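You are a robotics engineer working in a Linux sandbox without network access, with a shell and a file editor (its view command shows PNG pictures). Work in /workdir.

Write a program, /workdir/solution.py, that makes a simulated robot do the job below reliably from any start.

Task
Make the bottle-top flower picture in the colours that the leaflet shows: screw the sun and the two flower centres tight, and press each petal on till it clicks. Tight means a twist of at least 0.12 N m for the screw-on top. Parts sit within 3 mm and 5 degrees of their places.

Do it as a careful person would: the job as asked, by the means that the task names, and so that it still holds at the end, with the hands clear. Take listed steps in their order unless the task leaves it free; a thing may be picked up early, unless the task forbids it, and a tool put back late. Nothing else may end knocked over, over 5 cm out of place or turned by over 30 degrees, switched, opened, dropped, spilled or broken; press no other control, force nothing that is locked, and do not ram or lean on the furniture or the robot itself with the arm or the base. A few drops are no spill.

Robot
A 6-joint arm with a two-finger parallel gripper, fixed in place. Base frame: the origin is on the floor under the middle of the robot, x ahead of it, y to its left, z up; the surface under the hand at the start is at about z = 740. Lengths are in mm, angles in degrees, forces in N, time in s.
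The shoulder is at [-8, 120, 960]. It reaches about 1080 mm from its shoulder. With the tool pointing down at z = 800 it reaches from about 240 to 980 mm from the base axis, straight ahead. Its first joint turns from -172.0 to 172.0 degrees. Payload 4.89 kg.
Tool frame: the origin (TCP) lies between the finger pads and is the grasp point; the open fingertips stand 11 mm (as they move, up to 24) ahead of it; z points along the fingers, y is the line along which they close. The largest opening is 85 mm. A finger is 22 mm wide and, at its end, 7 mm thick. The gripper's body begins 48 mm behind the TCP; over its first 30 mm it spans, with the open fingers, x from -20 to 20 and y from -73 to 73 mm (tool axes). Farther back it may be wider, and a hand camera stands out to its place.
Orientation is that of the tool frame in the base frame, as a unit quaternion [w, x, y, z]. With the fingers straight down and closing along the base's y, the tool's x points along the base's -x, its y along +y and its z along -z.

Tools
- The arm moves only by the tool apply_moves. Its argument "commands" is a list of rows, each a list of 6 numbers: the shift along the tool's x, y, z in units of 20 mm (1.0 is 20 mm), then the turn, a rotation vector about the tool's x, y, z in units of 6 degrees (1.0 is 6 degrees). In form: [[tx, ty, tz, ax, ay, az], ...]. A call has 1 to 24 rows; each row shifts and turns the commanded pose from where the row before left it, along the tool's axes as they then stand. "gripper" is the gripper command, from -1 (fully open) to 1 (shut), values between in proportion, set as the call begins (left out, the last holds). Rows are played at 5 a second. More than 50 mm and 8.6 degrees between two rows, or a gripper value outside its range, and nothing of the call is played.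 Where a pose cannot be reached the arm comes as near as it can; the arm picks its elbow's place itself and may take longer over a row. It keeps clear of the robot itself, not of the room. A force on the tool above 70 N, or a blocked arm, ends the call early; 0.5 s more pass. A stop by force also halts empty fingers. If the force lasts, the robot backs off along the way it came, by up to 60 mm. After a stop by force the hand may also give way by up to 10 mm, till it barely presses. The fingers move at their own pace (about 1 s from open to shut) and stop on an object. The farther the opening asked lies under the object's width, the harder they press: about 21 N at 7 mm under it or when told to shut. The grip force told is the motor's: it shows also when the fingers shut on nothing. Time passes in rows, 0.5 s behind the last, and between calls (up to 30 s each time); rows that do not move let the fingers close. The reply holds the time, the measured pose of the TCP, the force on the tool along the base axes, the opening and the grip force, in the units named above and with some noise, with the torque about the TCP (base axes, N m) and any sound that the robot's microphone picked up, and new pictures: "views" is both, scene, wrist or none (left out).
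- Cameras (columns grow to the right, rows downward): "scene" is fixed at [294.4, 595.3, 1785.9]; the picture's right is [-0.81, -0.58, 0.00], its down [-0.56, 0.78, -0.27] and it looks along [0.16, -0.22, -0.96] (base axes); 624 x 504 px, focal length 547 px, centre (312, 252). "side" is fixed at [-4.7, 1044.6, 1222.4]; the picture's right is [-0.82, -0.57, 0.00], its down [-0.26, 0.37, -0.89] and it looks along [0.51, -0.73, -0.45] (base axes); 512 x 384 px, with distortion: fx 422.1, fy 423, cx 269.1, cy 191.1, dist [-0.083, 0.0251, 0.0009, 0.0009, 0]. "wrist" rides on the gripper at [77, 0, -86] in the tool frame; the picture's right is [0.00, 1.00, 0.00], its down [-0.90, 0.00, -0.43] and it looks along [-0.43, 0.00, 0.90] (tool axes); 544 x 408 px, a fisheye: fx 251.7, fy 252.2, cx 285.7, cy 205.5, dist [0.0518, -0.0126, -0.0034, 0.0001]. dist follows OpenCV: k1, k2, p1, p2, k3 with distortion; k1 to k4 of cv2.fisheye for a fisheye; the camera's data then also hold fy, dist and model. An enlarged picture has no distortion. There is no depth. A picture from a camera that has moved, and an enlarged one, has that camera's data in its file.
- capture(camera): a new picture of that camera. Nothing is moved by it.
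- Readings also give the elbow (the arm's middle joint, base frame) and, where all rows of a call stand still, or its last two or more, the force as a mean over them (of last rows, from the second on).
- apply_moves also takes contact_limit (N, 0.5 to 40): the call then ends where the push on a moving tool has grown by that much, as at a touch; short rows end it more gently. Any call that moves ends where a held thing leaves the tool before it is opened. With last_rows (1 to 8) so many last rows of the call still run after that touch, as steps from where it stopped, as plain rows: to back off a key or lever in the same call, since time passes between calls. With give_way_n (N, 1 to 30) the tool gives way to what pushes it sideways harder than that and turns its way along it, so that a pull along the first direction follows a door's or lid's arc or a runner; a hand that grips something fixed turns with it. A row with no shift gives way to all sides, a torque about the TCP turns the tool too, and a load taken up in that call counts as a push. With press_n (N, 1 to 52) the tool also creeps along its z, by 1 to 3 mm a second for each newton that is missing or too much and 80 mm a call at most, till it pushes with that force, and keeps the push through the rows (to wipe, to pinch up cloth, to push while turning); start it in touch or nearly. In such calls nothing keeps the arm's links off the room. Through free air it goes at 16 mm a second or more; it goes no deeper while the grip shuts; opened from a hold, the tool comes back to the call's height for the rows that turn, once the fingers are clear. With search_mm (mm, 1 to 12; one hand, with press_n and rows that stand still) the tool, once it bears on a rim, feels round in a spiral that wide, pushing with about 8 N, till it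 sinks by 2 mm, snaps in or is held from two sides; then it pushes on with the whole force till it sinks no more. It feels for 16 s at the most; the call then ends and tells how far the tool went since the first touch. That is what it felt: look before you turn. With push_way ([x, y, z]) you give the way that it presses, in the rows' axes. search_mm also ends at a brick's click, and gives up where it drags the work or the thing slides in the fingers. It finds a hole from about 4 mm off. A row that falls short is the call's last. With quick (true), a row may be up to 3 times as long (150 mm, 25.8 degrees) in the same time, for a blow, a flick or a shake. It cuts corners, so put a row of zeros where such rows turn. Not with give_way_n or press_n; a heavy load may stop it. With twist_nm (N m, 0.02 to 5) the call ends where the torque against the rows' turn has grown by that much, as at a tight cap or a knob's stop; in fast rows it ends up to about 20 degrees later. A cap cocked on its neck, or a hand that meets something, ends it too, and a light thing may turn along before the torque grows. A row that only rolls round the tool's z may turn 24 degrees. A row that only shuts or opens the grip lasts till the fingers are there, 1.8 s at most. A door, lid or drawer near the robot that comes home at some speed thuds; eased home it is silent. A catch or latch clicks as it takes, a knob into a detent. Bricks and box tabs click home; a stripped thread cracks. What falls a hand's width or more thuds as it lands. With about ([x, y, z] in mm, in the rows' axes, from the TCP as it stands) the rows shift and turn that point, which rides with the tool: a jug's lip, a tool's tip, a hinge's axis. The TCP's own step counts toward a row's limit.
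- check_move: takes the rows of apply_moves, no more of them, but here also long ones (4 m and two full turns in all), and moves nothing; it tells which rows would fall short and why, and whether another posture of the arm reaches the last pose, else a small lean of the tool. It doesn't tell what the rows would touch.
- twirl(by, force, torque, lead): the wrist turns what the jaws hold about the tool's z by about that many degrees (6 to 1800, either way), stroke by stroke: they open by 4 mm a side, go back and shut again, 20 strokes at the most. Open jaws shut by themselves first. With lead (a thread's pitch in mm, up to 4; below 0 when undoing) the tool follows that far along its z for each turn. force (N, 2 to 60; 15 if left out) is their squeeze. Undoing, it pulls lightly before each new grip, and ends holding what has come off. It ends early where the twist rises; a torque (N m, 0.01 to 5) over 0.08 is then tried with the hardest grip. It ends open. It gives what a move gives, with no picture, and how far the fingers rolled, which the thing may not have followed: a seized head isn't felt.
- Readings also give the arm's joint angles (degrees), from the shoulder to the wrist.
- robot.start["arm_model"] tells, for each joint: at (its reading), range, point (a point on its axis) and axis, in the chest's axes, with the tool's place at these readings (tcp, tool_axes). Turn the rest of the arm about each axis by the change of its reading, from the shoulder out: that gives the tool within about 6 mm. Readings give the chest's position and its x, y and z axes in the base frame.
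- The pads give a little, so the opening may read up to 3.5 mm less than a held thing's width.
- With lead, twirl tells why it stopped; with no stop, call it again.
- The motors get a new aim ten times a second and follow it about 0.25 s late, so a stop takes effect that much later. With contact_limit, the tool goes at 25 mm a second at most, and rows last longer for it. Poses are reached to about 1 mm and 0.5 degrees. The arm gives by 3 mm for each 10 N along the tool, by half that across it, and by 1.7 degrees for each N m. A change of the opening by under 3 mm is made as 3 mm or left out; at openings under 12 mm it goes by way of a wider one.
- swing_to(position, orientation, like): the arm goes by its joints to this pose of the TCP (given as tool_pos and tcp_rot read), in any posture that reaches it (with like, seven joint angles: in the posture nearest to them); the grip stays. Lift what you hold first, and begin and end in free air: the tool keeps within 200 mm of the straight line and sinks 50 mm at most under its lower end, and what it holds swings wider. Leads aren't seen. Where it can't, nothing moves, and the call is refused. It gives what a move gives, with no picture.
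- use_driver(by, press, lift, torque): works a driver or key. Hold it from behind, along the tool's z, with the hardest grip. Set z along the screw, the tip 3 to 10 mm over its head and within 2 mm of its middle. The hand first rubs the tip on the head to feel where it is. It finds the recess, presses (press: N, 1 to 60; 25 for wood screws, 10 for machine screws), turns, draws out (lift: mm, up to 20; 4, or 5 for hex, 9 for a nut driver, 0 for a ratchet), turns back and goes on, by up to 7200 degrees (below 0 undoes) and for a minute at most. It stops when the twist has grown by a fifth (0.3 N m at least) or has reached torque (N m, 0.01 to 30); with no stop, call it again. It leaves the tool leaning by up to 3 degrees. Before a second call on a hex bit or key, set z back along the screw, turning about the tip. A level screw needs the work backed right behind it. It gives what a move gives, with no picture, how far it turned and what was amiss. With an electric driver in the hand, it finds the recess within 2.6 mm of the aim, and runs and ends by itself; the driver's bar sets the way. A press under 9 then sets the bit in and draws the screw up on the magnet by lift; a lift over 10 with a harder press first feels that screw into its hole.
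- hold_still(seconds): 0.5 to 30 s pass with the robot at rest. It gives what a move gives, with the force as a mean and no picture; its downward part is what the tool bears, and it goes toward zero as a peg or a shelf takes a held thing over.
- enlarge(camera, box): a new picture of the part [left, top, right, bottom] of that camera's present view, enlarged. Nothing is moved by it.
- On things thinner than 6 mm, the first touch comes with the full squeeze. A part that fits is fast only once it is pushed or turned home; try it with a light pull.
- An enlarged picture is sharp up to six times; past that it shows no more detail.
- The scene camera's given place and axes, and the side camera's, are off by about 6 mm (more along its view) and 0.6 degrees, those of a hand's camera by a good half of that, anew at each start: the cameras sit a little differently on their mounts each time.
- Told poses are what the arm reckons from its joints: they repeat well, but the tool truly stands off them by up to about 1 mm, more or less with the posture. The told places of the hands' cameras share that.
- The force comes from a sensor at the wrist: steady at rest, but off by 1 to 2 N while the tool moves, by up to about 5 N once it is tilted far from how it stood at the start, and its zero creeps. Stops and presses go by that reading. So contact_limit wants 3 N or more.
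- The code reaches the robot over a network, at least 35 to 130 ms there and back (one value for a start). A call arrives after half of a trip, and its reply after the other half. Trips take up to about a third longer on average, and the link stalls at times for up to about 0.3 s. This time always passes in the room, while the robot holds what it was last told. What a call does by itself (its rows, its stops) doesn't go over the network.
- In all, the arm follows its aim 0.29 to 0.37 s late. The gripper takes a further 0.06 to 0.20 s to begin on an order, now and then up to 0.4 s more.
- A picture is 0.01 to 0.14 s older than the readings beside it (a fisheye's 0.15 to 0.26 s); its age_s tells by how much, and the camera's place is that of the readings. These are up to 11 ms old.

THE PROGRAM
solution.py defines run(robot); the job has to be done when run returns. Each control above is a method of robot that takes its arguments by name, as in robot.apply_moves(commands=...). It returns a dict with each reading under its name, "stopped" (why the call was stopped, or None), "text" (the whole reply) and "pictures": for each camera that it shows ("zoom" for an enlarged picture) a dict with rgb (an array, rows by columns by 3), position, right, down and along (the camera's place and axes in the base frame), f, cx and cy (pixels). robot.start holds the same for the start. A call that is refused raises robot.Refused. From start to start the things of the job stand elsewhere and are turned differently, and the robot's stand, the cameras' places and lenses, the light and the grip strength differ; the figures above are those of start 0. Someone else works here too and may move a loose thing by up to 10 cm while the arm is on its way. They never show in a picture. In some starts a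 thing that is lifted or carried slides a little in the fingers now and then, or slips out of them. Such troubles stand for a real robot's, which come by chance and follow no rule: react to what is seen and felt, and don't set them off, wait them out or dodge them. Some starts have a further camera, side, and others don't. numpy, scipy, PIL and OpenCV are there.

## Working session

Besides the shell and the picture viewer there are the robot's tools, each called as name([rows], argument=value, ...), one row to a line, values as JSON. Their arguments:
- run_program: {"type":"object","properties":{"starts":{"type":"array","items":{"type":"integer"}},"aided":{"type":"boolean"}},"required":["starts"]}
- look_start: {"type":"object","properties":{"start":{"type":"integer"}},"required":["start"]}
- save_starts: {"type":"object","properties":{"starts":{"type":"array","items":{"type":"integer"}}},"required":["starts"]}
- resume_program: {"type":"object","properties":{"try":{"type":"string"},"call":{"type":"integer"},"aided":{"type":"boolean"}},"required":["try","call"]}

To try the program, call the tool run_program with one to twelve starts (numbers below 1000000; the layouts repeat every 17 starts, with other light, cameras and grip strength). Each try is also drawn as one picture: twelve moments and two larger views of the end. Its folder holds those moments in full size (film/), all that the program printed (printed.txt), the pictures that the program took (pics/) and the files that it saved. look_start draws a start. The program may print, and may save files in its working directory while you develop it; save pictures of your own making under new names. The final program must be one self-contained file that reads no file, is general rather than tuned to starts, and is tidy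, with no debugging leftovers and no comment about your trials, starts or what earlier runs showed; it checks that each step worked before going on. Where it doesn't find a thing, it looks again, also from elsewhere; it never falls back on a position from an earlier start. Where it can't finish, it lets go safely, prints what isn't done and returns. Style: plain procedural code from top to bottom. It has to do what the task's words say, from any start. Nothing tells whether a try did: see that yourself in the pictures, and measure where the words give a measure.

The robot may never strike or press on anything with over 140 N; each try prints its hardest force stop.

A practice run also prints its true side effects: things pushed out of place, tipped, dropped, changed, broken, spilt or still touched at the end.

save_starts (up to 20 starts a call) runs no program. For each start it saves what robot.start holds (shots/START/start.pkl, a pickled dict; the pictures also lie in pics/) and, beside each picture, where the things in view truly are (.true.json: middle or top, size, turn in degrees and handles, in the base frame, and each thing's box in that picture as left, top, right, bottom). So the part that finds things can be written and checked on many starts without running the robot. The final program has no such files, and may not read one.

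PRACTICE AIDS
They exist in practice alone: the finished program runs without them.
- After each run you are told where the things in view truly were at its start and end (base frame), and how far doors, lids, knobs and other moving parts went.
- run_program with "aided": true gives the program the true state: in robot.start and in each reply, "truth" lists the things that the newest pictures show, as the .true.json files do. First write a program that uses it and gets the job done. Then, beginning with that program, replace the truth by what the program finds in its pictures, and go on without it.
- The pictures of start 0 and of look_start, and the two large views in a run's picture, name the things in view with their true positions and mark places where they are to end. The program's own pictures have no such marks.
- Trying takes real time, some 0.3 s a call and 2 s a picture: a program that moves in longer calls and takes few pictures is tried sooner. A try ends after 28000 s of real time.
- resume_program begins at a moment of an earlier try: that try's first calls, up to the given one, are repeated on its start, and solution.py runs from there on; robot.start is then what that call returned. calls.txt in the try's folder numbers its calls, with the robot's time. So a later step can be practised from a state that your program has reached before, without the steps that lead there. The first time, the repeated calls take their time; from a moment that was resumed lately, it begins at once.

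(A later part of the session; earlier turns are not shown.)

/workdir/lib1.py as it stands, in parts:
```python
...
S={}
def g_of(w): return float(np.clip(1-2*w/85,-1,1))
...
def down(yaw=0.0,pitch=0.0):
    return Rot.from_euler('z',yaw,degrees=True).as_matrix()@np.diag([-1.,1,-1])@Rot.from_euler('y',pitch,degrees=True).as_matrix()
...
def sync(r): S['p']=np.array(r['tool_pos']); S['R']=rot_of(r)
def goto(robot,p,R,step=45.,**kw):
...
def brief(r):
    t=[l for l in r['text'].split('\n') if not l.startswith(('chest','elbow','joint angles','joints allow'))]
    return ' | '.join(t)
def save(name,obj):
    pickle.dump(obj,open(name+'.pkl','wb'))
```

View /workdir/my/t.png

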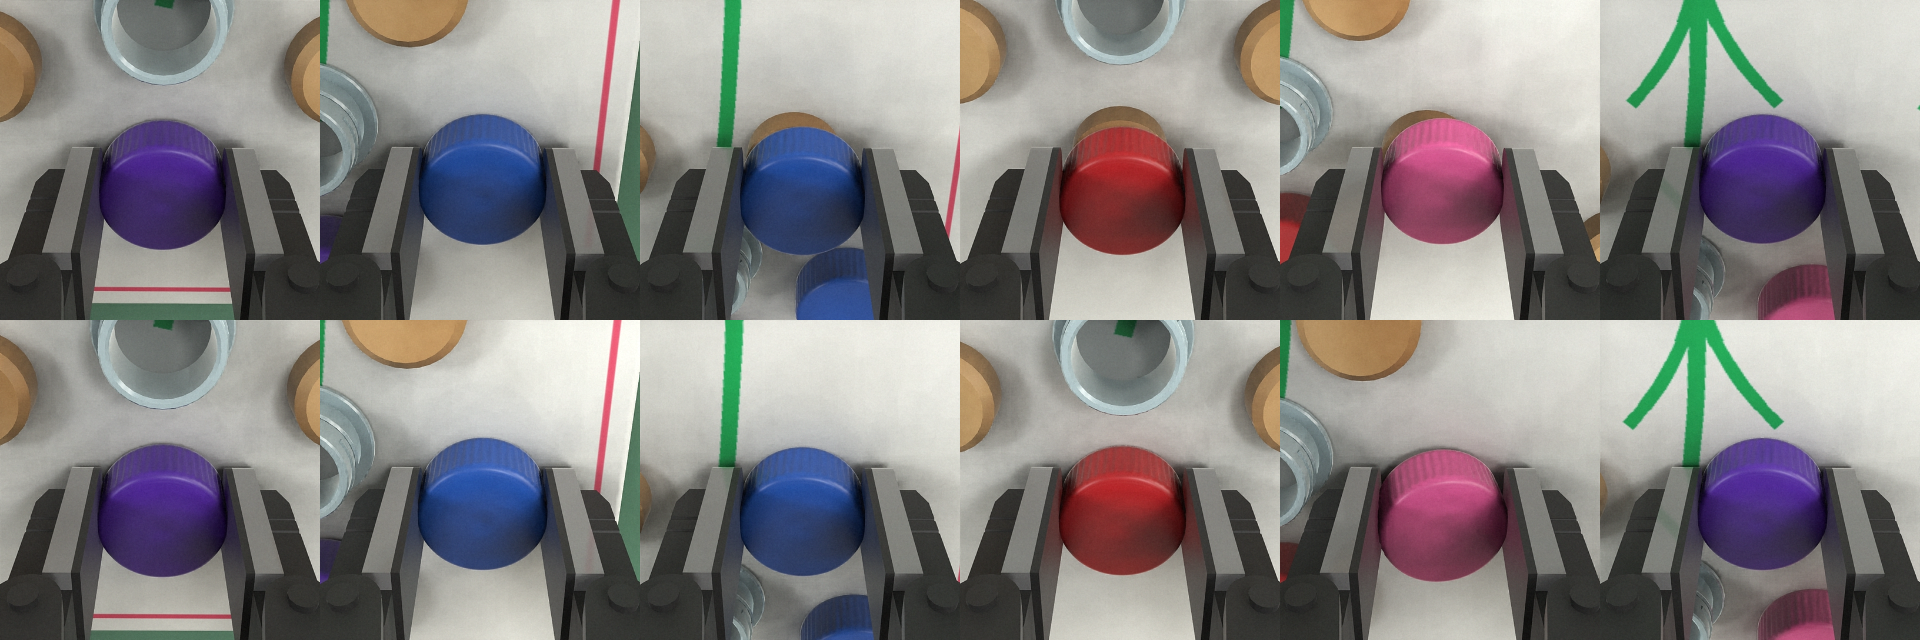

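```bash
cd /workdir; grep -n -E "heard|touch" runs/005_start0/printed.txt | cut -c1-420;  sed -E 's/time_s: [0-9.]+ \| //; s/tcp_rot: [^|]*\| //; s/\| force: [^|]*\| mean/| mean/; s/torque: [^|]*\| //; s/stopped in row.*/STOP/; s/grip_width/w/; s/grasp_force/gf/;s/tool_pos: //' runs/005_start0/printed.txt | sed -n 76,98p
```

```text
2:touch (0, 0) time_s: 12.8 | tool_pos: [660.7, 445.9, 787.7] | tcp_rot: [0.0, -0.001, 1.0, 0.001] | force: [-0.2, 0.3, 1.2] | torque: [-0.03, -0.02, 0.02] | grip_width: 29.7 | grasp_force: 21.3 | stopped in row 16: the force on the tool changed by as much as was asked; the commanded pose now lies on the row's line, as far along as the tool got
20:touch (1.5, 0) time_s: 51.6 | tool_pos: [632.9, 486.0, 786.2] | tcp_rot: [-0.001, 0.0, 1.0, -0.002] | force: [-0.2, 0.4, 0.7] | torque: [-0.05, -0.03, 0.02] | grip_width: 29.7 | grasp_force: 20.9 | stopped in row 17: the force on the tool changed by as much as was asked; the commanded pose now lies on the row's line, as far along as the tool got
38:touch (0, 1.5) time_s: 85.6 | tool_pos: [583.5, 472.8, 796.2] | tcp_rot: [-0.002, 0.0, 1.0, -0.003] | force: [-0.2, -0.3, 0.1] | torque: [-0.01, 0.01, 0.01] | grip_width: 29.7 | grasp_force: 21.2 | stopped in row 4: the force on the tool changed by as much as was asked; the commanded pose now lies on the row's line, as far along as the tool got
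56:touch (2.5, 0) time_s: 120.4 | tool_pos: [629.5, 311.3, 796.1] | tcp_rot: [-0.002, 0.0, 1.0, 0.001] | force: [-0.3, 0.6, 0.9] | torque: [-0.08, -0.04, 0.02] | grip_width: 30.0 | grasp_force: 20.7 | stopped in row 6: the force on the tool changed by as much as was asked; the commanded pose now lies on the row's line, as far along as the tool got
69:    time_s: 137.6 | tool_pos: [627.3, 310.8, 786.1] | tcp_rot: [-0.003, 0.0, 1.0, 0.001] | force: [-10.5, -1.0, 15.1] | mean force: [-9.77, -1.23, 15.19] | torque: [-0.09, 0.08, 0.02] | grip_width: 30.0 | grasp_force: 20.7 | heard: snap
74:touch (0, 2.5) time_s: 153.7 | tool_pos: [599.6, 354.6, 799.2] | tcp_rot: [-0.001, 0.0, 1.0, -0.002] | force: [-0.5, 0.1, 0.8] | torque: [0.0, -0.08, 0.03] | grip_width: 30.0 | grasp_force: 21.0 | stopped in row 7: the force on the tool changed by as much as was asked; the commanded pose now lies on the row's line, as far along as the tool got
92:touch (3.5, 0) time_s: 188.5 | tool_pos: [555.0, 336.3, 786.8] | tcp_rot: [0.003, 0.0, 1.0, 0.001] | force: [0.3, -0.1, 0.7] | torque: [0.02, 0.04, 0.01] | grip_width: 29.7 | grasp_force: 21.2 | stopped in row 16: the force on the tool changed by as much as was asked; the commanded pose now lies on the row's line, as far along as the tool got
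    [599.7, 354.6, 799.1] | mean force: [-1.1, -0.08, 5.42] | w: 30.0 | gf: 20.9
    [599.7, 354.5, 799.1] | mean force: [-0.35, 0.77, 9.05] | w: 30.0 | gf: 20.6
    [600.0, 354.6, 799.0] | mean force: [-2.36, -0.38, 11.82] | w: 30.0 | gf: 20.7
    [600.1, 354.5, 798.7] | mean force: [-0.47, 0.86, 13.19] | w: 30.0 | gf: 21.0
    [600.5, 354.6, 797.9] | mean force: [0.05, 1.33, 13.98] | w: 30.0 | gf: 21.2
    [600.6, 354.8, 796.9] | mean force: [-0.04, 1.4, 14.46] | w: 30.0 | gf: 20.6
    [600.8, 354.9, 796.5] | mean force: [-0.3, 1.37, 15.23] | w: 30.0 | gf: 20.5
    [600.5, 354.8, 796.0] | mean force: [1.91, 0.71, 16.57] | w: 30.0 | gf: 20.6
    [600.7, 354.8, 793.3] | mean force: [-0.59, 1.29, 14.99] | w: 30.7 | gf: 20.8
    [600.7, 354.8, 792.8] | mean force: [-0.9, 1.2, 15.58] | w: 30.7 | gf: 20.8
    [600.8, 354.7, 791.1] | mean force: [-0.89, 0.91, 15.77] | w: 31.4 | gf: 20.3
    [600.6, 352.8, 788.7] | mean force: [0.25, -4.19, 13.12] | w: 31.7 | gf: 20.3
    [600.2, 351.8, 785.3] | mean force: [0.33, -6.53, 9.58] | w: 30.7 | gf: 20.9
back [599.1, 354.5, 795.0] | mean force: [0.13, -0.31, -0.26] | w: 30.7 | gf: 20.6
open [599.1, 354.5, 795.0] | mean force: [0.26, 0.0, -0.34] | w: 38.3 | gf: 0.1
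grip [654.7, 636.9, 767.2] | mean force: [-0.07, 0.12, 0.52] | w: 29.7 | gf: 20.4
touch (3.5, 0) [555.0, 336.3, 786.8] | force: [0.3, -0.1, 0.7] | w: 29.7 | gf: 21.2 | STOP
    [555.1, 336.3, 786.8] | mean force: [-0.23, 0.09, 3.15] | w: 29.7 | gf: 20.8
    [555.1, 336.3, 786.8] | mean force: [-0.77, -0.13, 5.71] | w: 29.7 | gf: 20.7
    [555.3, 336.4, 786.8] | mean force: [-1.73, -0.52, 10.02] | w: 29.7 | gf: 20.9
    [555.4, 336.4, 786.8] | mean force: [-2.51, -0.8, 12.67] | w: 29.7 | gf: 20.4
    [555.5, 336.4, 786.8] | mean force: [-3.25, -1.22, 15.08] | w: 29.7 | gf: 20.5
    [555.5, 336.4, 786.8] | mean force: [-3.82, -1.49, 17.53] | w: 29.7 | gf: 21.2
```

```bash
cd /workdir; cat lib1.py > solution.py; cat >> solution.py <<'EOF'
def run(robot):
    r=robot.apply_moves(commands=Z*3); sync(r)
    for P in [(661,446),(632,485),(585,470),(630,310),(601,349),(554,335)]:
        R=down(0)
        r=goto(robot,[*P,820],R,gripper=1)
        r=goto(robot,[*P,803],R)
        r=goto(robot,[*P,790],R,step=1,contact_limit=4); print('touch',P,brief(r))
        for i in range(14):
            r=robot.apply_moves(commands=[[0,0,0.1,0,0,0]]+Z*2); print('   ',brief(r))
            if r['force'][2]>45 or r['stopped']: break
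        S['p'][2]-=2*(i+1)
        r=goto(robot,[*P,820],R)
EOF
```

```text
(no output)
```

resume_program(try="005_start0", call=156)

```text
start 0: the program ran to its end; ended at 337 s after 94 calls; force stops 0; side effects: none; picture: runs/006_start0/film.png
truly, at the start (base frame, mm): screw-on top middle [426.0, 464.0, 747.0], turned -129.0 degrees; screw-on top middle [679.0, 110.0, 747.0], turned -82.0 degrees; screw-on top middle [601.0, -73.0, 747.0], turned -69.0 degrees; press-on top middle [706.0, 591.0, 746.0], turned -96.0 degrees; press-on top middle [533.0, 126.0, 746.0], turned 108.0 degrees; press-on top middle [654.0, 637.0, 746.0], turned -175.0 degrees; press-on top middle [393.0, 550.0, 746.0], turned -69.0 degrees; press-on top middle [625.0, 78.0, 746.0], turned -167.0 degrees; press-on top middle [759.0, 636.0, 746.0], turned 19.0 degrees; press-on top middle [407.0, 184.0, 746.0], turned 14.0 degrees; press-on top middle [475.0, 63.0, 746.0], turned -1.0 degrees; press-on top middle [329.0, 681.0, 746.0], turned -138.0 degrees; press-on top middle [405.0, 661.0, 746.0], turned 83.0 degrees; picture board middle [598.0, 350.0, 757.0], turned -90.0 degrees
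truly, at the end (base frame, mm): screw-on top middle [426.0, 464.0, 747.0], turned -129.0 degrees; screw-on top middle [679.0, 110.0, 747.0], turned -82.0 degrees; screw-on top middle [601.0, -73.0, 747.0], turned -69.0 degrees; press-on top middle [706.0, 591.0, 746.0], turned -96.0 degrees; press-on top middle [602.0, 350.0, 766.0], turned 108.0 degrees; press-on top middle [555.0, 336.0, 766.0], turned -174.0 degrees; press-on top middle [662.0, 446.0, 766.0], turned -71.0 degrees; press-on top middle [625.0, 78.0, 746.0], turned -167.0 degrees; press-on top middle [759.0, 636.0, 746.0], turned 19.0 degrees; press-on top middle [586.0, 470.0, 766.0], turned 17.0 degrees; press-on top middle [630.0, 311.0, 766.0], turned -1.0 degrees; press-on top middle [329.0, 681.0, 746.0], turned -138.0 degrees; press-on top middle [632.0, 485.0, 766.0], turned 83.0 degrees; picture board middle [600.0, 351.0, 757.0], turned -90.0 degrees; flower picture leaflet middle [849.0, 368.0, 873.0], turned -87.0 degrees; spindle gear middle [528.0, 760.0, 769.0], turned -90.0 degrees
5) time_s: 322.9 | tool_pos: [553.9, 334.9, 796.3] | tcp_rot: [0.0, 0.0, 1.0, 0.001] | force: [-0.1, -0.4, 1.3] | torque: [0.03, 0.01, 0.02] | grip_width: 0.0 | grasp_force: 11.3 | stopped in row 9: the force on the tool changed by as much as was asked; the commanded pose now lies on the row's line, as far along as the tool got
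    time_s: 324.2 | tool_pos: [553.9, 334.9, 796.2] | tcp_rot: [0.0, 0.0, 1.0, 0.001] | force: [-1.2, -0.6, 5.3] | mean force: [-0.93, -0.53, 5.33] | torque: [0.0, 0.0, 0.03] | grip_width: 0.0 | grasp_force: 11.4
    time_s: 325.5 | tool_pos: [554.0, 334.9, 796.1] | tcp_rot: [0.0, 0.0, 1.0, 0.001] | force: [-2.2, -0.9, 10.1] | mean force: [-2.23, -1.04, 10.08] | torque: [-0.03, 0.07, 0.03] | grip_width: 0.0 | grasp_force: 11.0
    time_s: 326.8 | tool_pos: [553.9, 335.0, 796.0] | tcp_rot: [0.001, 0.0, 1.0, 0.0] | force: [-1.9, -3.7, 14.9] | mean force: [-2.1, -3.59, 14.66] | torque: [-0.07, 0.1, 0.03] | grip_width: 0.0 | grasp_force: 11.5
    time_s: 328.1 | tool_pos: [554.0, 334.9, 795.9] | tcp_rot: [0.0, 0.0, 1.0, 0.001] | force: [-4.6, -2.3, 19.6] | mean force: [-4.59, -2.2, 19.38] | torque: [-0.04, 0.13, 0.04] | grip_width: 0.0 | grasp_force: 11.0
    time_s: 329.4 | tool_pos: [554.0, 335.0, 795.9] | tcp_rot: [0.001, 0.0, 1.0, 0.0] | force: [-4.6, -4.6, 24.3] | mean force: [-4.56, -4.58, 23.95] | torque: [-0.11, 0.14, 0.03] | grip_width: 0.0 | grasp_force: 11.8
    time_s: 330.7 | tool_pos: [554.0, 335.0, 795.8] | tcp_rot: [0.001, 0.0, 1.0, 0.0] | force: [-5.6, -5.6, 29.1] | mean force: [-5.57, -5.24, 28.49] | torque: [-0.09, 0.18, 0.04] | grip_width: 0.0 | grasp_force: 10.8
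    time_s: 332.0 | tool_pos: [554.0, 334.9, 795.8] | tcp_rot: [0.002, 0.0, 1.0, 0.0] | force: [-6.3, -5.4, 31.2] | mean force: [-6.25, -5.56, 31.32] | torque: [-0.15, 0.17, 0.04] | grip_width: 0.0 | grasp_force: 11.0
    time_s: 333.3 | tool_pos: [554.2, 334.7, 795.8] | tcp_rot: [0.002, 0.0, 1.0, 0.0] | force: [-7.5, -6.6, 35.9] | mean force: [-7.38, -6.01, 36.03] | torque: [-0.07, 0.2, 0.05] | grip_width: 0.0 | grasp_force: 10.9
    time_s: 334.6 | tool_pos: [554.2, 334.7, 795.8] | tcp_rot: [0.002, 0.0, 1.0, 0.0] | force: [-8.4, -6.7, 40.6] | mean force: [-8.6, -6.56, 40.64] | torque: [-0.13, 0.28, 0.05] | grip_width: 0.0 | grasp_force: 10.9
    time_s: 335.9 | tool_pos: [554.2, 334.7, 795.8] | tcp_rot: [0.002, 0.0, 1.0, 0.0] | force: [-10.0, -7.1, 45.3] | mean force: [-9.83, -7.0, 45.36] | torque: [-0.16, 0.26, 0.04] | grip_width: 0.0 | grasp_force: 11.3
```

```bash
cd /workdir; sed -E 's/time_s: [0-9.]+ \| //; s/tcp_rot: [^|]*\| //; s/\| force: [^|]*\| mean/| mean/; s/torque: [^|]*\| //; s/stopped in row[^|]*/STOP/; s/grip_width[^|]*\| //; s/grasp_force: [0-9.]*//;s/tool_pos: //' runs/006_start0/printed.txt | head -60
```

```text
touch (661, 446) [661.3, 446.2, 797.7] | force: [0.5, 0.4, 1.2] |  | STOP
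    [661.4, 446.3, 797.6] | mean force: [-0.24, 0.0, 4.47] | 
    [661.4, 446.2, 797.5] | mean force: [0.52, 0.68, 8.08] | 
    [661.7, 446.4, 797.3] | mean force: [-1.85, -0.78, 12.23] | 
    [661.7, 446.3, 797.2] | mean force: [-1.54, -0.35, 15.99] | 
    [661.6, 446.3, 797.3] | mean force: [-2.41, -0.76, 19.83] | 
    [661.6, 446.3, 797.3] | mean force: [-3.05, -1.14, 22.22] | 
    [661.7, 446.3, 797.2] | mean force: [-4.08, -1.69, 26.1] | 
    [661.1, 446.2, 796.2] | mean force: [-6.18, -3.17, 29.11] |  | heard: snap
    [661.1, 446.3, 796.2] | mean force: [-7.98, -4.59, 32.66] | 
    [661.2, 446.3, 796.1] | mean force: [-9.16, -5.26, 36.73] | 
    [661.2, 446.3, 796.1] | mean force: [-10.17, -5.87, 40.66] | 
    [661.2, 446.3, 796.1] | mean force: [-11.29, -6.43, 44.66] | 
    [661.2, 446.3, 796.1] | mean force: [-12.11, -6.87, 48.5] | 
touch (632, 485) [632.6, 485.0, 796.6] | force: [-0.7, 0.1, 0.9] |  | STOP
    [632.7, 485.0, 796.4] | mean force: [-1.34, -0.5, 4.28] | 
    [632.7, 485.1, 796.4] | mean force: [-2.32, -1.17, 8.29] | 
    [632.7, 485.0, 796.3] | mean force: [-1.12, -0.19, 11.72] | 
    [632.8, 485.1, 796.2] | mean force: [-4.23, -2.41, 16.15] | 
    [632.8, 485.1, 796.1] | mean force: [-3.19, -1.5, 19.76] | 
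    [632.9, 485.2, 796.1] | mean force: [-4.18, -2.11, 23.59] | 
    [633.1, 485.3, 795.9] | mean force: [-5.19, -2.75, 27.66] | 
    [633.2, 485.4, 795.9] | mean force: [-6.14, -3.38, 31.4] | 
    [633.4, 485.5, 795.9] | mean force: [-6.69, -3.76, 33.73] | 
    [633.5, 485.6, 795.9] | mean force: [-7.74, -4.42, 37.68] | 
    [633.5, 485.6, 795.8] | mean force: [-8.93, -5.24, 41.65] | 
    [633.6, 485.6, 795.8] | mean force: [-9.99, -5.9, 45.7] | 
touch (585, 470) [585.0, 470.3, 796.8] | force: [0.3, -0.2, 0.3] |  | STOP
    [585.0, 470.3, 796.7] | mean force: [-0.5, -0.45, 4.2] | 
    [585.0, 470.3, 796.6] | mean force: [-1.57, -1.12, 8.44] | 
    [585.1, 470.4, 796.5] | mean force: [-2.52, -1.74, 12.65] | 
    [585.2, 470.4, 796.4] | mean force: [-3.52, -2.42, 16.67] | 
    [585.3, 470.5, 796.4] | mean force: [-4.48, -3.04, 20.88] | 
    [585.4, 470.6, 796.3] | mean force: [-5.39, -3.7, 25.09] | 
    [585.5, 470.6, 796.3] | mean force: [-4.2, -2.72, 28.75] | 
    [585.4, 470.6, 796.0] | mean force: [-5.15, -3.42, 32.66] | 
    [585.5, 470.6, 795.9] | mean force: [-6.1, -4.08, 36.89] | 
    [585.6, 470.5, 795.9] | mean force: [-7.14, -4.76, 41.07] | 
    [585.7, 470.5, 795.9] | mean force: [-7.72, -5.14, 43.53] | 
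    [585.7, 470.4, 795.9] | mean force: [-8.75, -5.83, 47.68] | 
touch (630, 310) [629.1, 310.0, 796.7] | force: [0.7, 0.2, 0.7] |  | STOP
    [629.1, 310.0, 796.6] | mean force: [-0.32, -0.25, 4.69] | 
    [629.1, 310.0, 796.5] | mean force: [-1.53, -0.56, 9.11] | 
    [629.1, 310.0, 796.4] | mean force: [-2.77, -1.0, 13.6] | 
    [629.1, 310.0, 796.4] | mean force: [-3.97, -1.45, 18.2] | 
    [629.1, 310.0, 796.3] | mean force: [-5.15, -1.73, 22.76] | 
    [629.1, 310.0, 796.2] | mean force: [-6.25, -2.16, 27.0] | 
    [629.1, 310.0, 796.2] | mean force: [-6.94, -2.42, 29.72] | 
    [629.1, 310.0, 796.2] | mean force: [-8.12, -2.78, 34.19] | 
    [629.2, 309.8, 796.2] | mean force: [-9.27, -3.1, 38.67] | 
    [629.2, 309.8, 796.2] | mean force: [-10.43, -3.57, 43.16] | 
    [629.2, 309.8, 796.2] | mean force: [-11.53, -3.97, 47.57] | 
touch (601, 349) [600.3, 348.6, 796.6] | force: [-0.1, -0.1, 0.7] |  | STOP
    [600.3, 348.6, 796.4] | mean force: [-1.04, -0.23, 4.44] | 
    [600.3, 348.7, 796.3] | mean force: [-2.23, -0.7, 9.01] | 
    [600.4, 348.7, 796.2] | mean force: [-3.39, -1.2, 13.54] | 
    [600.5, 348.7, 796.2] | mean force: [-4.55, -1.65, 18.12] | 
    [600.7, 348.8, 796.1] | mean force: [-5.63, -2.16, 22.41] | 
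    [600.7, 348.9, 796.1] | mean force: [-7.02, -2.54, 27.03] | 
    [600.9, 349.1, 795.9] | mean force: [-8.21, -2.97, 31.52] | 
```

```bash
cd /workdir; cat lib1.py > solution.py; cat >> solution.py <<'EOF'
def run(robot):
    r=robot.apply_moves(commands=Z*3); sync(r)
    for P in [(662,446),(632,485),(586,470),(630,311),(602,350),(555,336)]:
        R=down(0)
        r=goto(robot,[*P,820],R,gripper=g_of(38))
        r=goto(robot,[*P,786.5],R)
        r=robot.apply_moves(commands=Z*2,gripper=1); print('grip',P,brief(r))
        for i in range(4):
            r=robot.apply_moves(commands=[[0,0,-0.05,0,0,0]]+Z*2); print('   ',brief(r))
            if r['force'][2]<-3 or r['stopped']: break
        S['p'][2]+=(i+1)
        r=goto(robot,[*P,786.5],R)
        r=robot.apply_moves(commands=Z*2,gripper=g_of(38))
        r=goto(robot,[*P,820],R)
EOF
```

```text
(no output)
```

resume_program(try="006_start0", call=250)

```text
start 0: the program ran to its end; ended at 411 s after 58 calls; force stops 1, the hardest at 70 N; side effects: none; picture: runs/007_start0/film.png
truly, at the start (base frame, mm): screw-on top middle [426.0, 464.0, 747.0], turned -129.0 degrees; screw-on top middle [679.0, 110.0, 747.0], turned -82.0 degrees; screw-on top middle [601.0, -73.0, 747.0], turned -69.0 degrees; press-on top middle [706.0, 591.0, 746.0], turned -96.0 degrees; press-on top middle [533.0, 126.0, 746.0], turned 108.0 degrees; press-on top middle [654.0, 637.0, 746.0], turned -175.0 degrees; press-on top middle [393.0, 550.0, 746.0], turned -69.0 degrees; press-on top middle [625.0, 78.0, 746.0], turned -167.0 degrees; press-on top middle [759.0, 636.0, 746.0], turned 19.0 degrees; press-on top middle [407.0, 184.0, 746.0], turned 14.0 degrees; press-on top middle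 [475.0, 63.0, 746.0], turned -1.0 degrees; press-on top middle [329.0, 681.0, 746.0], turned -138.0 degrees; press-on top middle [405.0, 661.0, 746.0], turned 83.0 degrees; picture board middle [598.0, 350.0, 757.0], turned -90.0 degrees
truly, at the end (base frame, mm): screw-on top middle [426.0, 464.0, 747.0], turned -129.0 degrees; screw-on top middle [679.0, 110.0, 747.0], turned -82.0 degrees; screw-on top middle [601.0, -73.0, 747.0], turned -69.0 degrees; press-on top middle [706.0, 591.0, 746.0], turned -96.0 degrees; press-on top middle [602.0, 349.0, 766.0], turned 108.0 degrees; press-on top middle [555.0, 335.0, 766.0], turned -174.0 degrees; press-on top middle [662.0, 445.0, 766.0], turned -71.0 degrees; press-on top middle [625.0, 78.0, 746.0], turned -167.0 degrees; press-on top middle [759.0, 636.0, 746.0], turned 19.0 degrees; press-on top middle [586.0, 470.0, 766.0], turned 16.0 degrees; press-on top middle [630.0, 310.0, 766.0], turned -1.0 degrees; press-on top middle [329.0, 681.0, 746.0], turned -138.0 degrees; press-on top middle [633.0, 484.0, 766.0], turned 84.0 degrees; picture board middle [600.0, 350.0, 757.0], turned -90.0 degrees; flower picture leaflet middle [849.0, 368.0, 873.0], turned -87.0 degrees; spindle gear middle [528.0, 760.0, 769.0], turned -90.0 degrees
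, 1.0, 0.0] | force: [-2.1, 1.0, 0.3] | mean force: [0.05, 1.52, 1.35] | torque: [-0.01, 0.03, 0.02] | grip_width: 29.7 | grasp_force: 21.2 | stops so far: 1, the hardest at 70 N
    time_s: 391.5 | tool_pos: [601.8, 350.1, 787.3] | tcp_rot: [0.001, -0.001, 1.0, 0.0] | force: [-0.4, 0.2, -0.2] | mean force: [-0.74, 0.55, 0.1] | torque: [0.02, 0.02, 0.02] | grip_width: 29.7 | grasp_force: 21.2 | stops so far: 1, the hardest at 70 N
    time_s: 392.8 | tool_pos: [601.8, 350.1, 788.4] | tcp_rot: [0.001, -0.001, 1.0, 0.0] | force: [0.0, 0.4, 0.0] | mean force: [-0.14, 0.25, -0.08] | torque: [-0.04, 0.02, 0.01] | grip_width: 29.7 | grasp_force: 20.6 | stops so far: 1, the hardest at 70 N
    time_s: 394.1 | tool_pos: [601.8, 350.0, 789.2] | tcp_rot: [0.001, -0.001, 1.0, 0.0] | force: [0.2, 0.1, 0.0] | mean force: [-0.11, 0.13, -0.07] | torque: [0.0, 0.06, 0.01] | grip_width: 29.7 | grasp_force: 20.5 | stops so far: 1, the hardest at 70 N
    time_s: 395.4 | tool_pos: [601.8, 350.3, 790.3] | tcp_rot: [0.001, -0.001, 1.0, 0.0] | force: [0.0, 0.2, -0.2] | mean force: [-0.1, 0.22, -0.28] | torque: [-0.02, 0.0, 0.01] | grip_width: 29.7 | grasp_force: 20.9 | stops so far: 1, the hardest at 70 N
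grip (555, 336) time_s: 402.2 | tool_pos: [555.0, 335.8, 786.3] | tcp_rot: [0.0, -0.001, 1.0, -0.001] | force: [0.2, -0.1, 0.8] | mean force: [-0.06, 0.04, 0.62] | torque: [0.01, 0.02, 0.01] | grip_width: 29.7 | grasp_force: 20.4 | stops so far: 1, the hardest at 70 N
    time_s: 403.5 | tool_pos: [555.0, 335.8, 787.4] | tcp_rot: [0.0, -0.001, 1.0, -0.001] | force: [-0.2, 0.0, 0.4] | mean force: [-0.08, 0.09, 0.24] | torque: [0.0, -0.04, 0.01] | grip_width: 29.7 | grasp_force: 20.2 | stops so far: 1, the hardest at 70 N
    time_s: 404.8 | tool_pos: [554.9, 336.0, 788.4] | tcp_rot: [0.0, -0.001, 1.0, -0.001] | force: [0.2, 0.3, 0.3] | mean force: [-0.05, 0.08, 0.12] | torque: [-0.03, 0.02, 0.01] | grip_width: 29.7 | grasp_force: 21.2 | stops so far: 1, the hardest at 70 N
    time_s: 406.1 | tool_pos: [554.9, 335.8, 789.5] | tcp_rot: [0.0, -0.001, 1.0, -0.001] | force: [-0.1, 0.2, 0.0] | mean force: [0.05, 0.28, 0.13] | torque: [-0.02, -0.03, 0.0] | grip_width: 29.7 | grasp_force: 20.5 | stops so far: 1, the hardest at 70 N
    time_s: 407.4 | tool_pos: [555.1, 335.7, 790.3] | tcp_rot: [0.0, -0.001, 1.0, -0.001] | force: [-0.2, 0.5, 0.0] | mean force: [-0.1, 0.35, 0.17] | torque: [-0.06, -0.04, 0.0] | grip_width: 29.7 | grasp_force: 20.9 | stops so far: 1, the hardest at 70 N
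```

```bash
cd /workdir; sed -E 's/time_s: [0-9.]+ \| //; s/tcp_rot: [^|]*\| //; s/\| force: [^|]*\| mean/| mean/; s/torque: [^|]*\| //; s/stopped in row[^|]*/STOP/; s/grasp_force: [0-9.]*//;s/tool_pos: //' runs/007_start0/printed.txt | head -24; head -5 runs/007_start0/calls.txt
```

```text
grip (662, 446) [662.1, 446.5, 786.1] | mean force: [0.24, 2.7, 0.65] | grip_width: 29.7 | 
    [662.2, 446.5, 786.1] | mean force: [-0.95, 2.69, 0.35] | grip_width: 29.7 | 
    [663.0, 446.2, 786.1] | mean force: [0.66, 2.21, -2.5] | grip_width: 29.7 | 
    [662.5, 445.9, 787.2] | mean force: [1.55, 2.02, -3.62] | grip_width: 29.7 | 
grip (632, 485) [632.5, 484.6, 792.0] | mean force: [0.05, 0.98, 0.1] | grip_width: 29.7 |  | stops so far: 1, the hardest at 70 N
    [632.6, 484.9, 793.0] | mean force: [-0.02, 0.6, -0.08] | grip_width: 29.7 |  | stops so far: 1, the hardest at 70 N
    [632.6, 484.8, 793.8] | mean force: [-0.05, 0.2, -0.26] | grip_width: 29.7 |  | stops so far: 1, the hardest at 70 N
    [632.5, 484.9, 794.7] | mean force: [-0.37, 0.11, -0.33] | grip_width: 29.7 |  | stops so far: 1, the hardest at 70 N
    [632.6, 485.0, 795.8] | mean force: [-0.26, 0.14, -0.38] | grip_width: 29.7 |  | stops so far: 1, the hardest at 70 N
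grip (586, 470) [586.1, 470.6, 786.6] | mean force: [-0.03, 0.18, 0.38] | grip_width: 29.7 |  | stops so far: 1, the hardest at 70 N
    [586.1, 470.5, 788.0] | mean force: [-0.19, 0.21, 0.2] | grip_width: 29.7 |  | stops so far: 1, the hardest at 70 N
    [586.1, 470.6, 788.8] | mean force: [-0.02, 0.13, -0.02] | grip_width: 29.7 |  | stops so far: 1, the hardest at 70 N
    [586.1, 470.5, 789.8] | mean force: [0.23, -0.08, -0.35] | grip_width: 29.7 |  | stops so far: 1, the hardest at 70 N
    [586.2, 470.7, 790.8] | mean force: [0.02, -0.16, -0.33] | grip_width: 29.7 |  | stops so far: 1, the hardest at 70 N
grip (630, 311) [630.5, 310.7, 786.5] | mean force: [-0.11, -1.25, 0.47] | grip_width: 30.0 |  | stops so far: 1, the hardest at 70 N
    [630.4, 310.8, 786.5] | mean force: [0.51, -0.68, -0.64] | grip_width: 30.0 |  | stops so far: 1, the hardest at 70 N
    [630.4, 311.0, 786.9] | mean force: [-0.02, 0.19, -5.0] | grip_width: 30.0 |  | stops so far: 1, the hardest at 70 N
grip (602, 350) [602.1, 350.4, 786.2] | mean force: [0.05, 1.52, 1.35] | grip_width: 29.7 |  | stops so far: 1, the hardest at 70 N
    [601.8, 350.1, 787.3] | mean force: [-0.74, 0.55, 0.1] | grip_width: 29.7 |  | stops so far: 1, the hardest at 70 N
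    [601.8, 350.1, 788.4] | mean force: [-0.14, 0.25, -0.08] | grip_width: 29.7 |  | stops so far: 1, the hardest at 70 N
    [601.8, 350.0, 789.2] | mean force: [-0.11, 0.13, -0.07] | grip_width: 29.7 |  | stops so far: 1, the hardest at 70 N
    [601.8, 350.3, 790.3] | mean force: [-0.1, 0.22, -0.28] | grip_width: 29.7 |  | stops so far: 1, the hardest at 70 N
grip (555, 336) [555.0, 335.8, 786.3] | mean force: [-0.06, 0.04, 0.62] | grip_width: 29.7 |  | stops so far: 1, the hardest at 70 N
    [555.0, 335.8, 787.4] | mean force: [-0.08, 0.09, 0.24] | grip_width: 29.7 |  | stops so far: 1, the hardest at 70 N
1 2.1 s apply_moves
2 3.2 s apply_moves
3 4.8 s apply_moves
4 5.8 s apply_moves
5 8.1 s apply_moves
```

```bash
cd /workdir; cat lib1.py > solution.py; cat >> solution.py <<'EOF'
def run(robot):
    sync(robot.start)
    c=(393,550); P0=np.array([660.2,446.4]); R=down(0)
    r=goto(robot,[*c,820],R,gripper=g_of(46))
    r=goto(robot,[*c,767],R)
    r=robot.apply_moves(commands=Z*2,gripper=1); print('grip',brief(r)); h=r['tool_pos'][2]-740
    r=goto(robot,[*c,820],R)
    r=goto(robot,[*P0,820],R)
    offs=[(0,0)]+[(0,y) for y in (0.4,0.8,1.2,1.6,-0.4,-0.8,-1.2,-1.6)]+[(x,0) for x in (0.4,0.8,1.2,1.6,-0.4,-0.8,-1.2,-1.6,-2,0)]
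    for o in offs:
        P=P0+o
        r=goto(robot,[*P,810],R)
        r=goto(robot,[*P,800],R)
        r=goto(robot,[*P,780],R,step=1,contact_limit=3)
        print(o,np.round(np.array(r['tool_pos'])-[*P0,h],1),r['force'],r.get('heard'))
        r=goto(robot,[*P,810],R)
EOF
```

```text
(no output)
```

run_program(starts=[0])

```text
start 0: the program ran to its end; ended at 113 s after 81 calls; force stops 0; side effects: plaque petal3 is still touched; picture: runs/008_start0/film.png
truly, at the start (base frame, mm): screw-on top middle [426.0, 464.0, 747.0], turned -129.0 degrees; screw-on top middle [679.0, 110.0, 747.0], turned -82.0 degrees; screw-on top middle [601.0, -73.0, 747.0], turned -69.0 degrees; press-on top middle [706.0, 591.0, 746.0], turned -96.0 degrees; press-on top middle [533.0, 126.0, 746.0], turned 108.0 degrees; press-on top middle [654.0, 637.0, 746.0], turned -175.0 degrees; press-on top middle [393.0, 550.0, 746.0], turned -69.0 degrees; press-on top middle [625.0, 78.0, 746.0], turned -167.0 degrees; press-on top middle [759.0, 636.0, 746.0], turned 19.0 degrees; press-on top middle [407.0, 184.0, 746.0], turned 14.0 degrees; press-on top middle [475.0, 63.0, 746.0], turned -1.0 degrees; press-on top middle [329.0, 681.0, 746.0], turned -138.0 degrees; press-on top middle [405.0, 661.0, 746.0], turned 83.0 degrees; picture board middle [598.0, 350.0, 757.0], turned -90.0 degrees
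truly, at the end (base frame, mm): screw-on top middle [426.0, 464.0, 747.0], turned -129.0 degrees; screw-on top middle [679.0, 110.0, 747.0], turned -82.0 degrees; screw-on top middle [601.0, -73.0, 747.0], turned -69.0 degrees; press-on top middle [706.0, 591.0, 746.0], turned -96.0 degrees; press-on top middle [533.0, 126.0, 746.0], turned 108.0 degrees; press-on top middle [654.0, 637.0, 746.0], turned -175.0 degrees; press-on top middle [660.0, 445.0, 789.0], turned -69.0 degrees; press-on top middle [625.0, 78.0, 746.0], turned -167.0 degrees; press-on top middle [759.0, 636.0, 746.0], turned 19.0 degrees; press-on top middle [407.0, 184.0, 746.0], turned 14.0 degrees; press-on top middle [475.0, 63.0, 746.0], turned -1.0 degrees; press-on top middle [329.0, 681.0, 746.0], turned -138.0 degrees; press-on top middle [405.0, 661.0, 746.0], turned 83.0 degrees; picture board middle [598.0, 350.0, 757.0], turned -90.0 degrees; flower picture leaflet middle [849.0, 368.0, 873.0], turned -87.0 degrees; spindle gear middle [528.0, 760.0, 769.0], turned -90.0 degrees
grip time_s: 4.8 | tool_pos: [393.7, 550.0, 767.5] | tcp_rot: [0.0, -0.001, 1.0, 0.001] | force: [0.2, 0.5, 0.6] | mean force: [-0.04, 0.37, 0.57] | torque: [-0.08, 0.03, 0.01] | grip_width: 29.7 | grasp_force: 20.6
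(0, 0) [ 7.00e-01 -7.00e-01  7.61e+02] [0.3, 0.3, 0.7] None
(0, 0.4) [ 6.00e-01 -4.00e-01  7.61e+02] [0.3, 0.2, 0.6] None
(0, 0.8) [6.000e-01 4.000e-01 7.672e+02] [0.1, -0.5, 0.5] None
(0, 1.2) [9.00e-01 4.00e-01 7.67e+02] [0.4, -0.1, 0.5] None
(0, 1.6) [4.000e-01 1.000e+00 7.678e+02] [0.3, -0.5, 0.5] None
(0, -0.4) [ 6.000e-01 -9.000e-01  7.609e+02] [-0.1, 0.1, 0.9] None
(0, -0.8) [ 4.000e-01 -1.000e+00  7.611e+02] [0.6, 0.5, 0.6] None
(0, -1.2) [ 7.000e-01 -1.300e+00  7.673e+02] [-0.1, 0.1, 0.0] None
(0, -1.6) [ 3.00e-01 -1.20e+00  7.62e+02] [0.4, 1.7, 0.0] None
(0.4, 0) [ 9.000e-01 -7.000e-01  7.611e+02] [0.1, -0.2, 0.9] None
(0.8, 0) [ 1.700e+00 -3.000e-01  7.671e+02] [-0.3, 0.2, 0.3] None
(1.2, 0) [ 1.40e+00 -4.00e-01  7.67e+02] [0.3, 0.1, -0.2] None
(1.6, 0) [ 1.500e+00 -5.000e-01  7.673e+02] [-0.3, 0.4, 1.0] None
(-0.4, 0) [ 3.00e-01 -6.00e-01  7.61e+02] [0.1, -0.2, 0.5] None
(-0.8, 0) [ 3.00e-01 -8.00e-01  7.61e+02] [0.4, -0.1, 1.0] None
(-1.2, 0) [ 1.000e-01 -4.000e-01  7.609e+02] [-0.1, -0.2, 0.8] None
(-1.6, 0) [-5.000e-01 -5.000e-01  7.673e+02] [0.5, 0.2, 0.8] None
(-2, 0) [-4.000e-01 -7.000e-01  7.671e+02] [1.2, -0.1, -0.2] None
(0, 0) [ 3.000e-01 -2.000e-01  7.611e+02] [-0.3, -0.2, 0.3] None
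```

```bash
cd /workdir; cat lib1.py > solution.py; cat >> solution.py <<'EOF'
def run(robot):
    sync(robot.start)
    T={}
    def note(r):
        for t in r.get('truth') or []: T[(t['name'],tuple(t['centre']))]=t
    note(robot.start)
    caps=[t for t in robot.start['truth'] if 'top' in t['name']]
    m=np.mean([t['centre'] for t in caps],0)
    D={}
    def look(name,box,wide=True,scene=False):
        r=robot.apply_moves(commands=Z*2,views='both' if scene else 'wrist' if wide else 'none'); note(r)
        z=robot.enlarge(camera='wrist',box=box) if box else {'pictures':{}}
        D[name]=dict(r=r,pics={**(r.get('pictures') or {}),**z['pictures']})
    r=goto(robot,[*m[:2],1050],down(0)); look('first',None,scene=True)
    b=[t for t in T.values() if t['name']=='picture board'][0]
    c=np.array(b['centre'][:2]); a=b['yaw']+90
    def B(x,y): return c+Rot.from_euler('z',a,degrees=True).as_matrix()[:2,:2]@[x,y]
    for k,yaw in enumerate((0,80,-80)):
        goto(robot,[*B(10,0),900],down(a+yaw)); look('cal%d'%k,[140,50,430,320])
    goto(robot,[*B(90,-60),850],down(a,-30)); look('leaf',[150,80,420,290])
    goto(robot,[*B(0,0),900],down(a)); 
    D['truth']=list(T.values()); D['caps']=caps
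    for k,place in ((1,(-12,-39)),(2,(69,-127))):
        p=np.array(caps[k]['centre'][:2])
        if np.linalg.norm(p-[60,0])>850 or (Rot.from_euler('z',-a,degrees=True).as_matrix()[:2,:2]@(p-c))[0]>100: continue
        goto(robot,[*p,860],down(a),gripper=g_of(54)); look('over%d'%k,[200,90,370,260])
        goto(robot,[*p,790],down(a)); goto(robot,[*p,770],down(a),step=5,contact_limit=6)
        r=robot.apply_moves(commands=Z*2,gripper=1)
        goto(robot,[*p,830],down(a)); look('held%d'%k,[205,150,365,310],wide=False)
        goto(robot,[*B(*place),835],down(a)); look('hover%d'%k,[195,130,375,310])
        goto(robot,[*p,835],down(a)); goto(robot,[*p,771],down(a),step=10,contact_limit=6)
        r=robot.apply_moves(commands=Z*2,gripper=g_of(54)); goto(robot,[*p,860],down(a))
    save('data',D)
EOF
```

```text
(no output)
```

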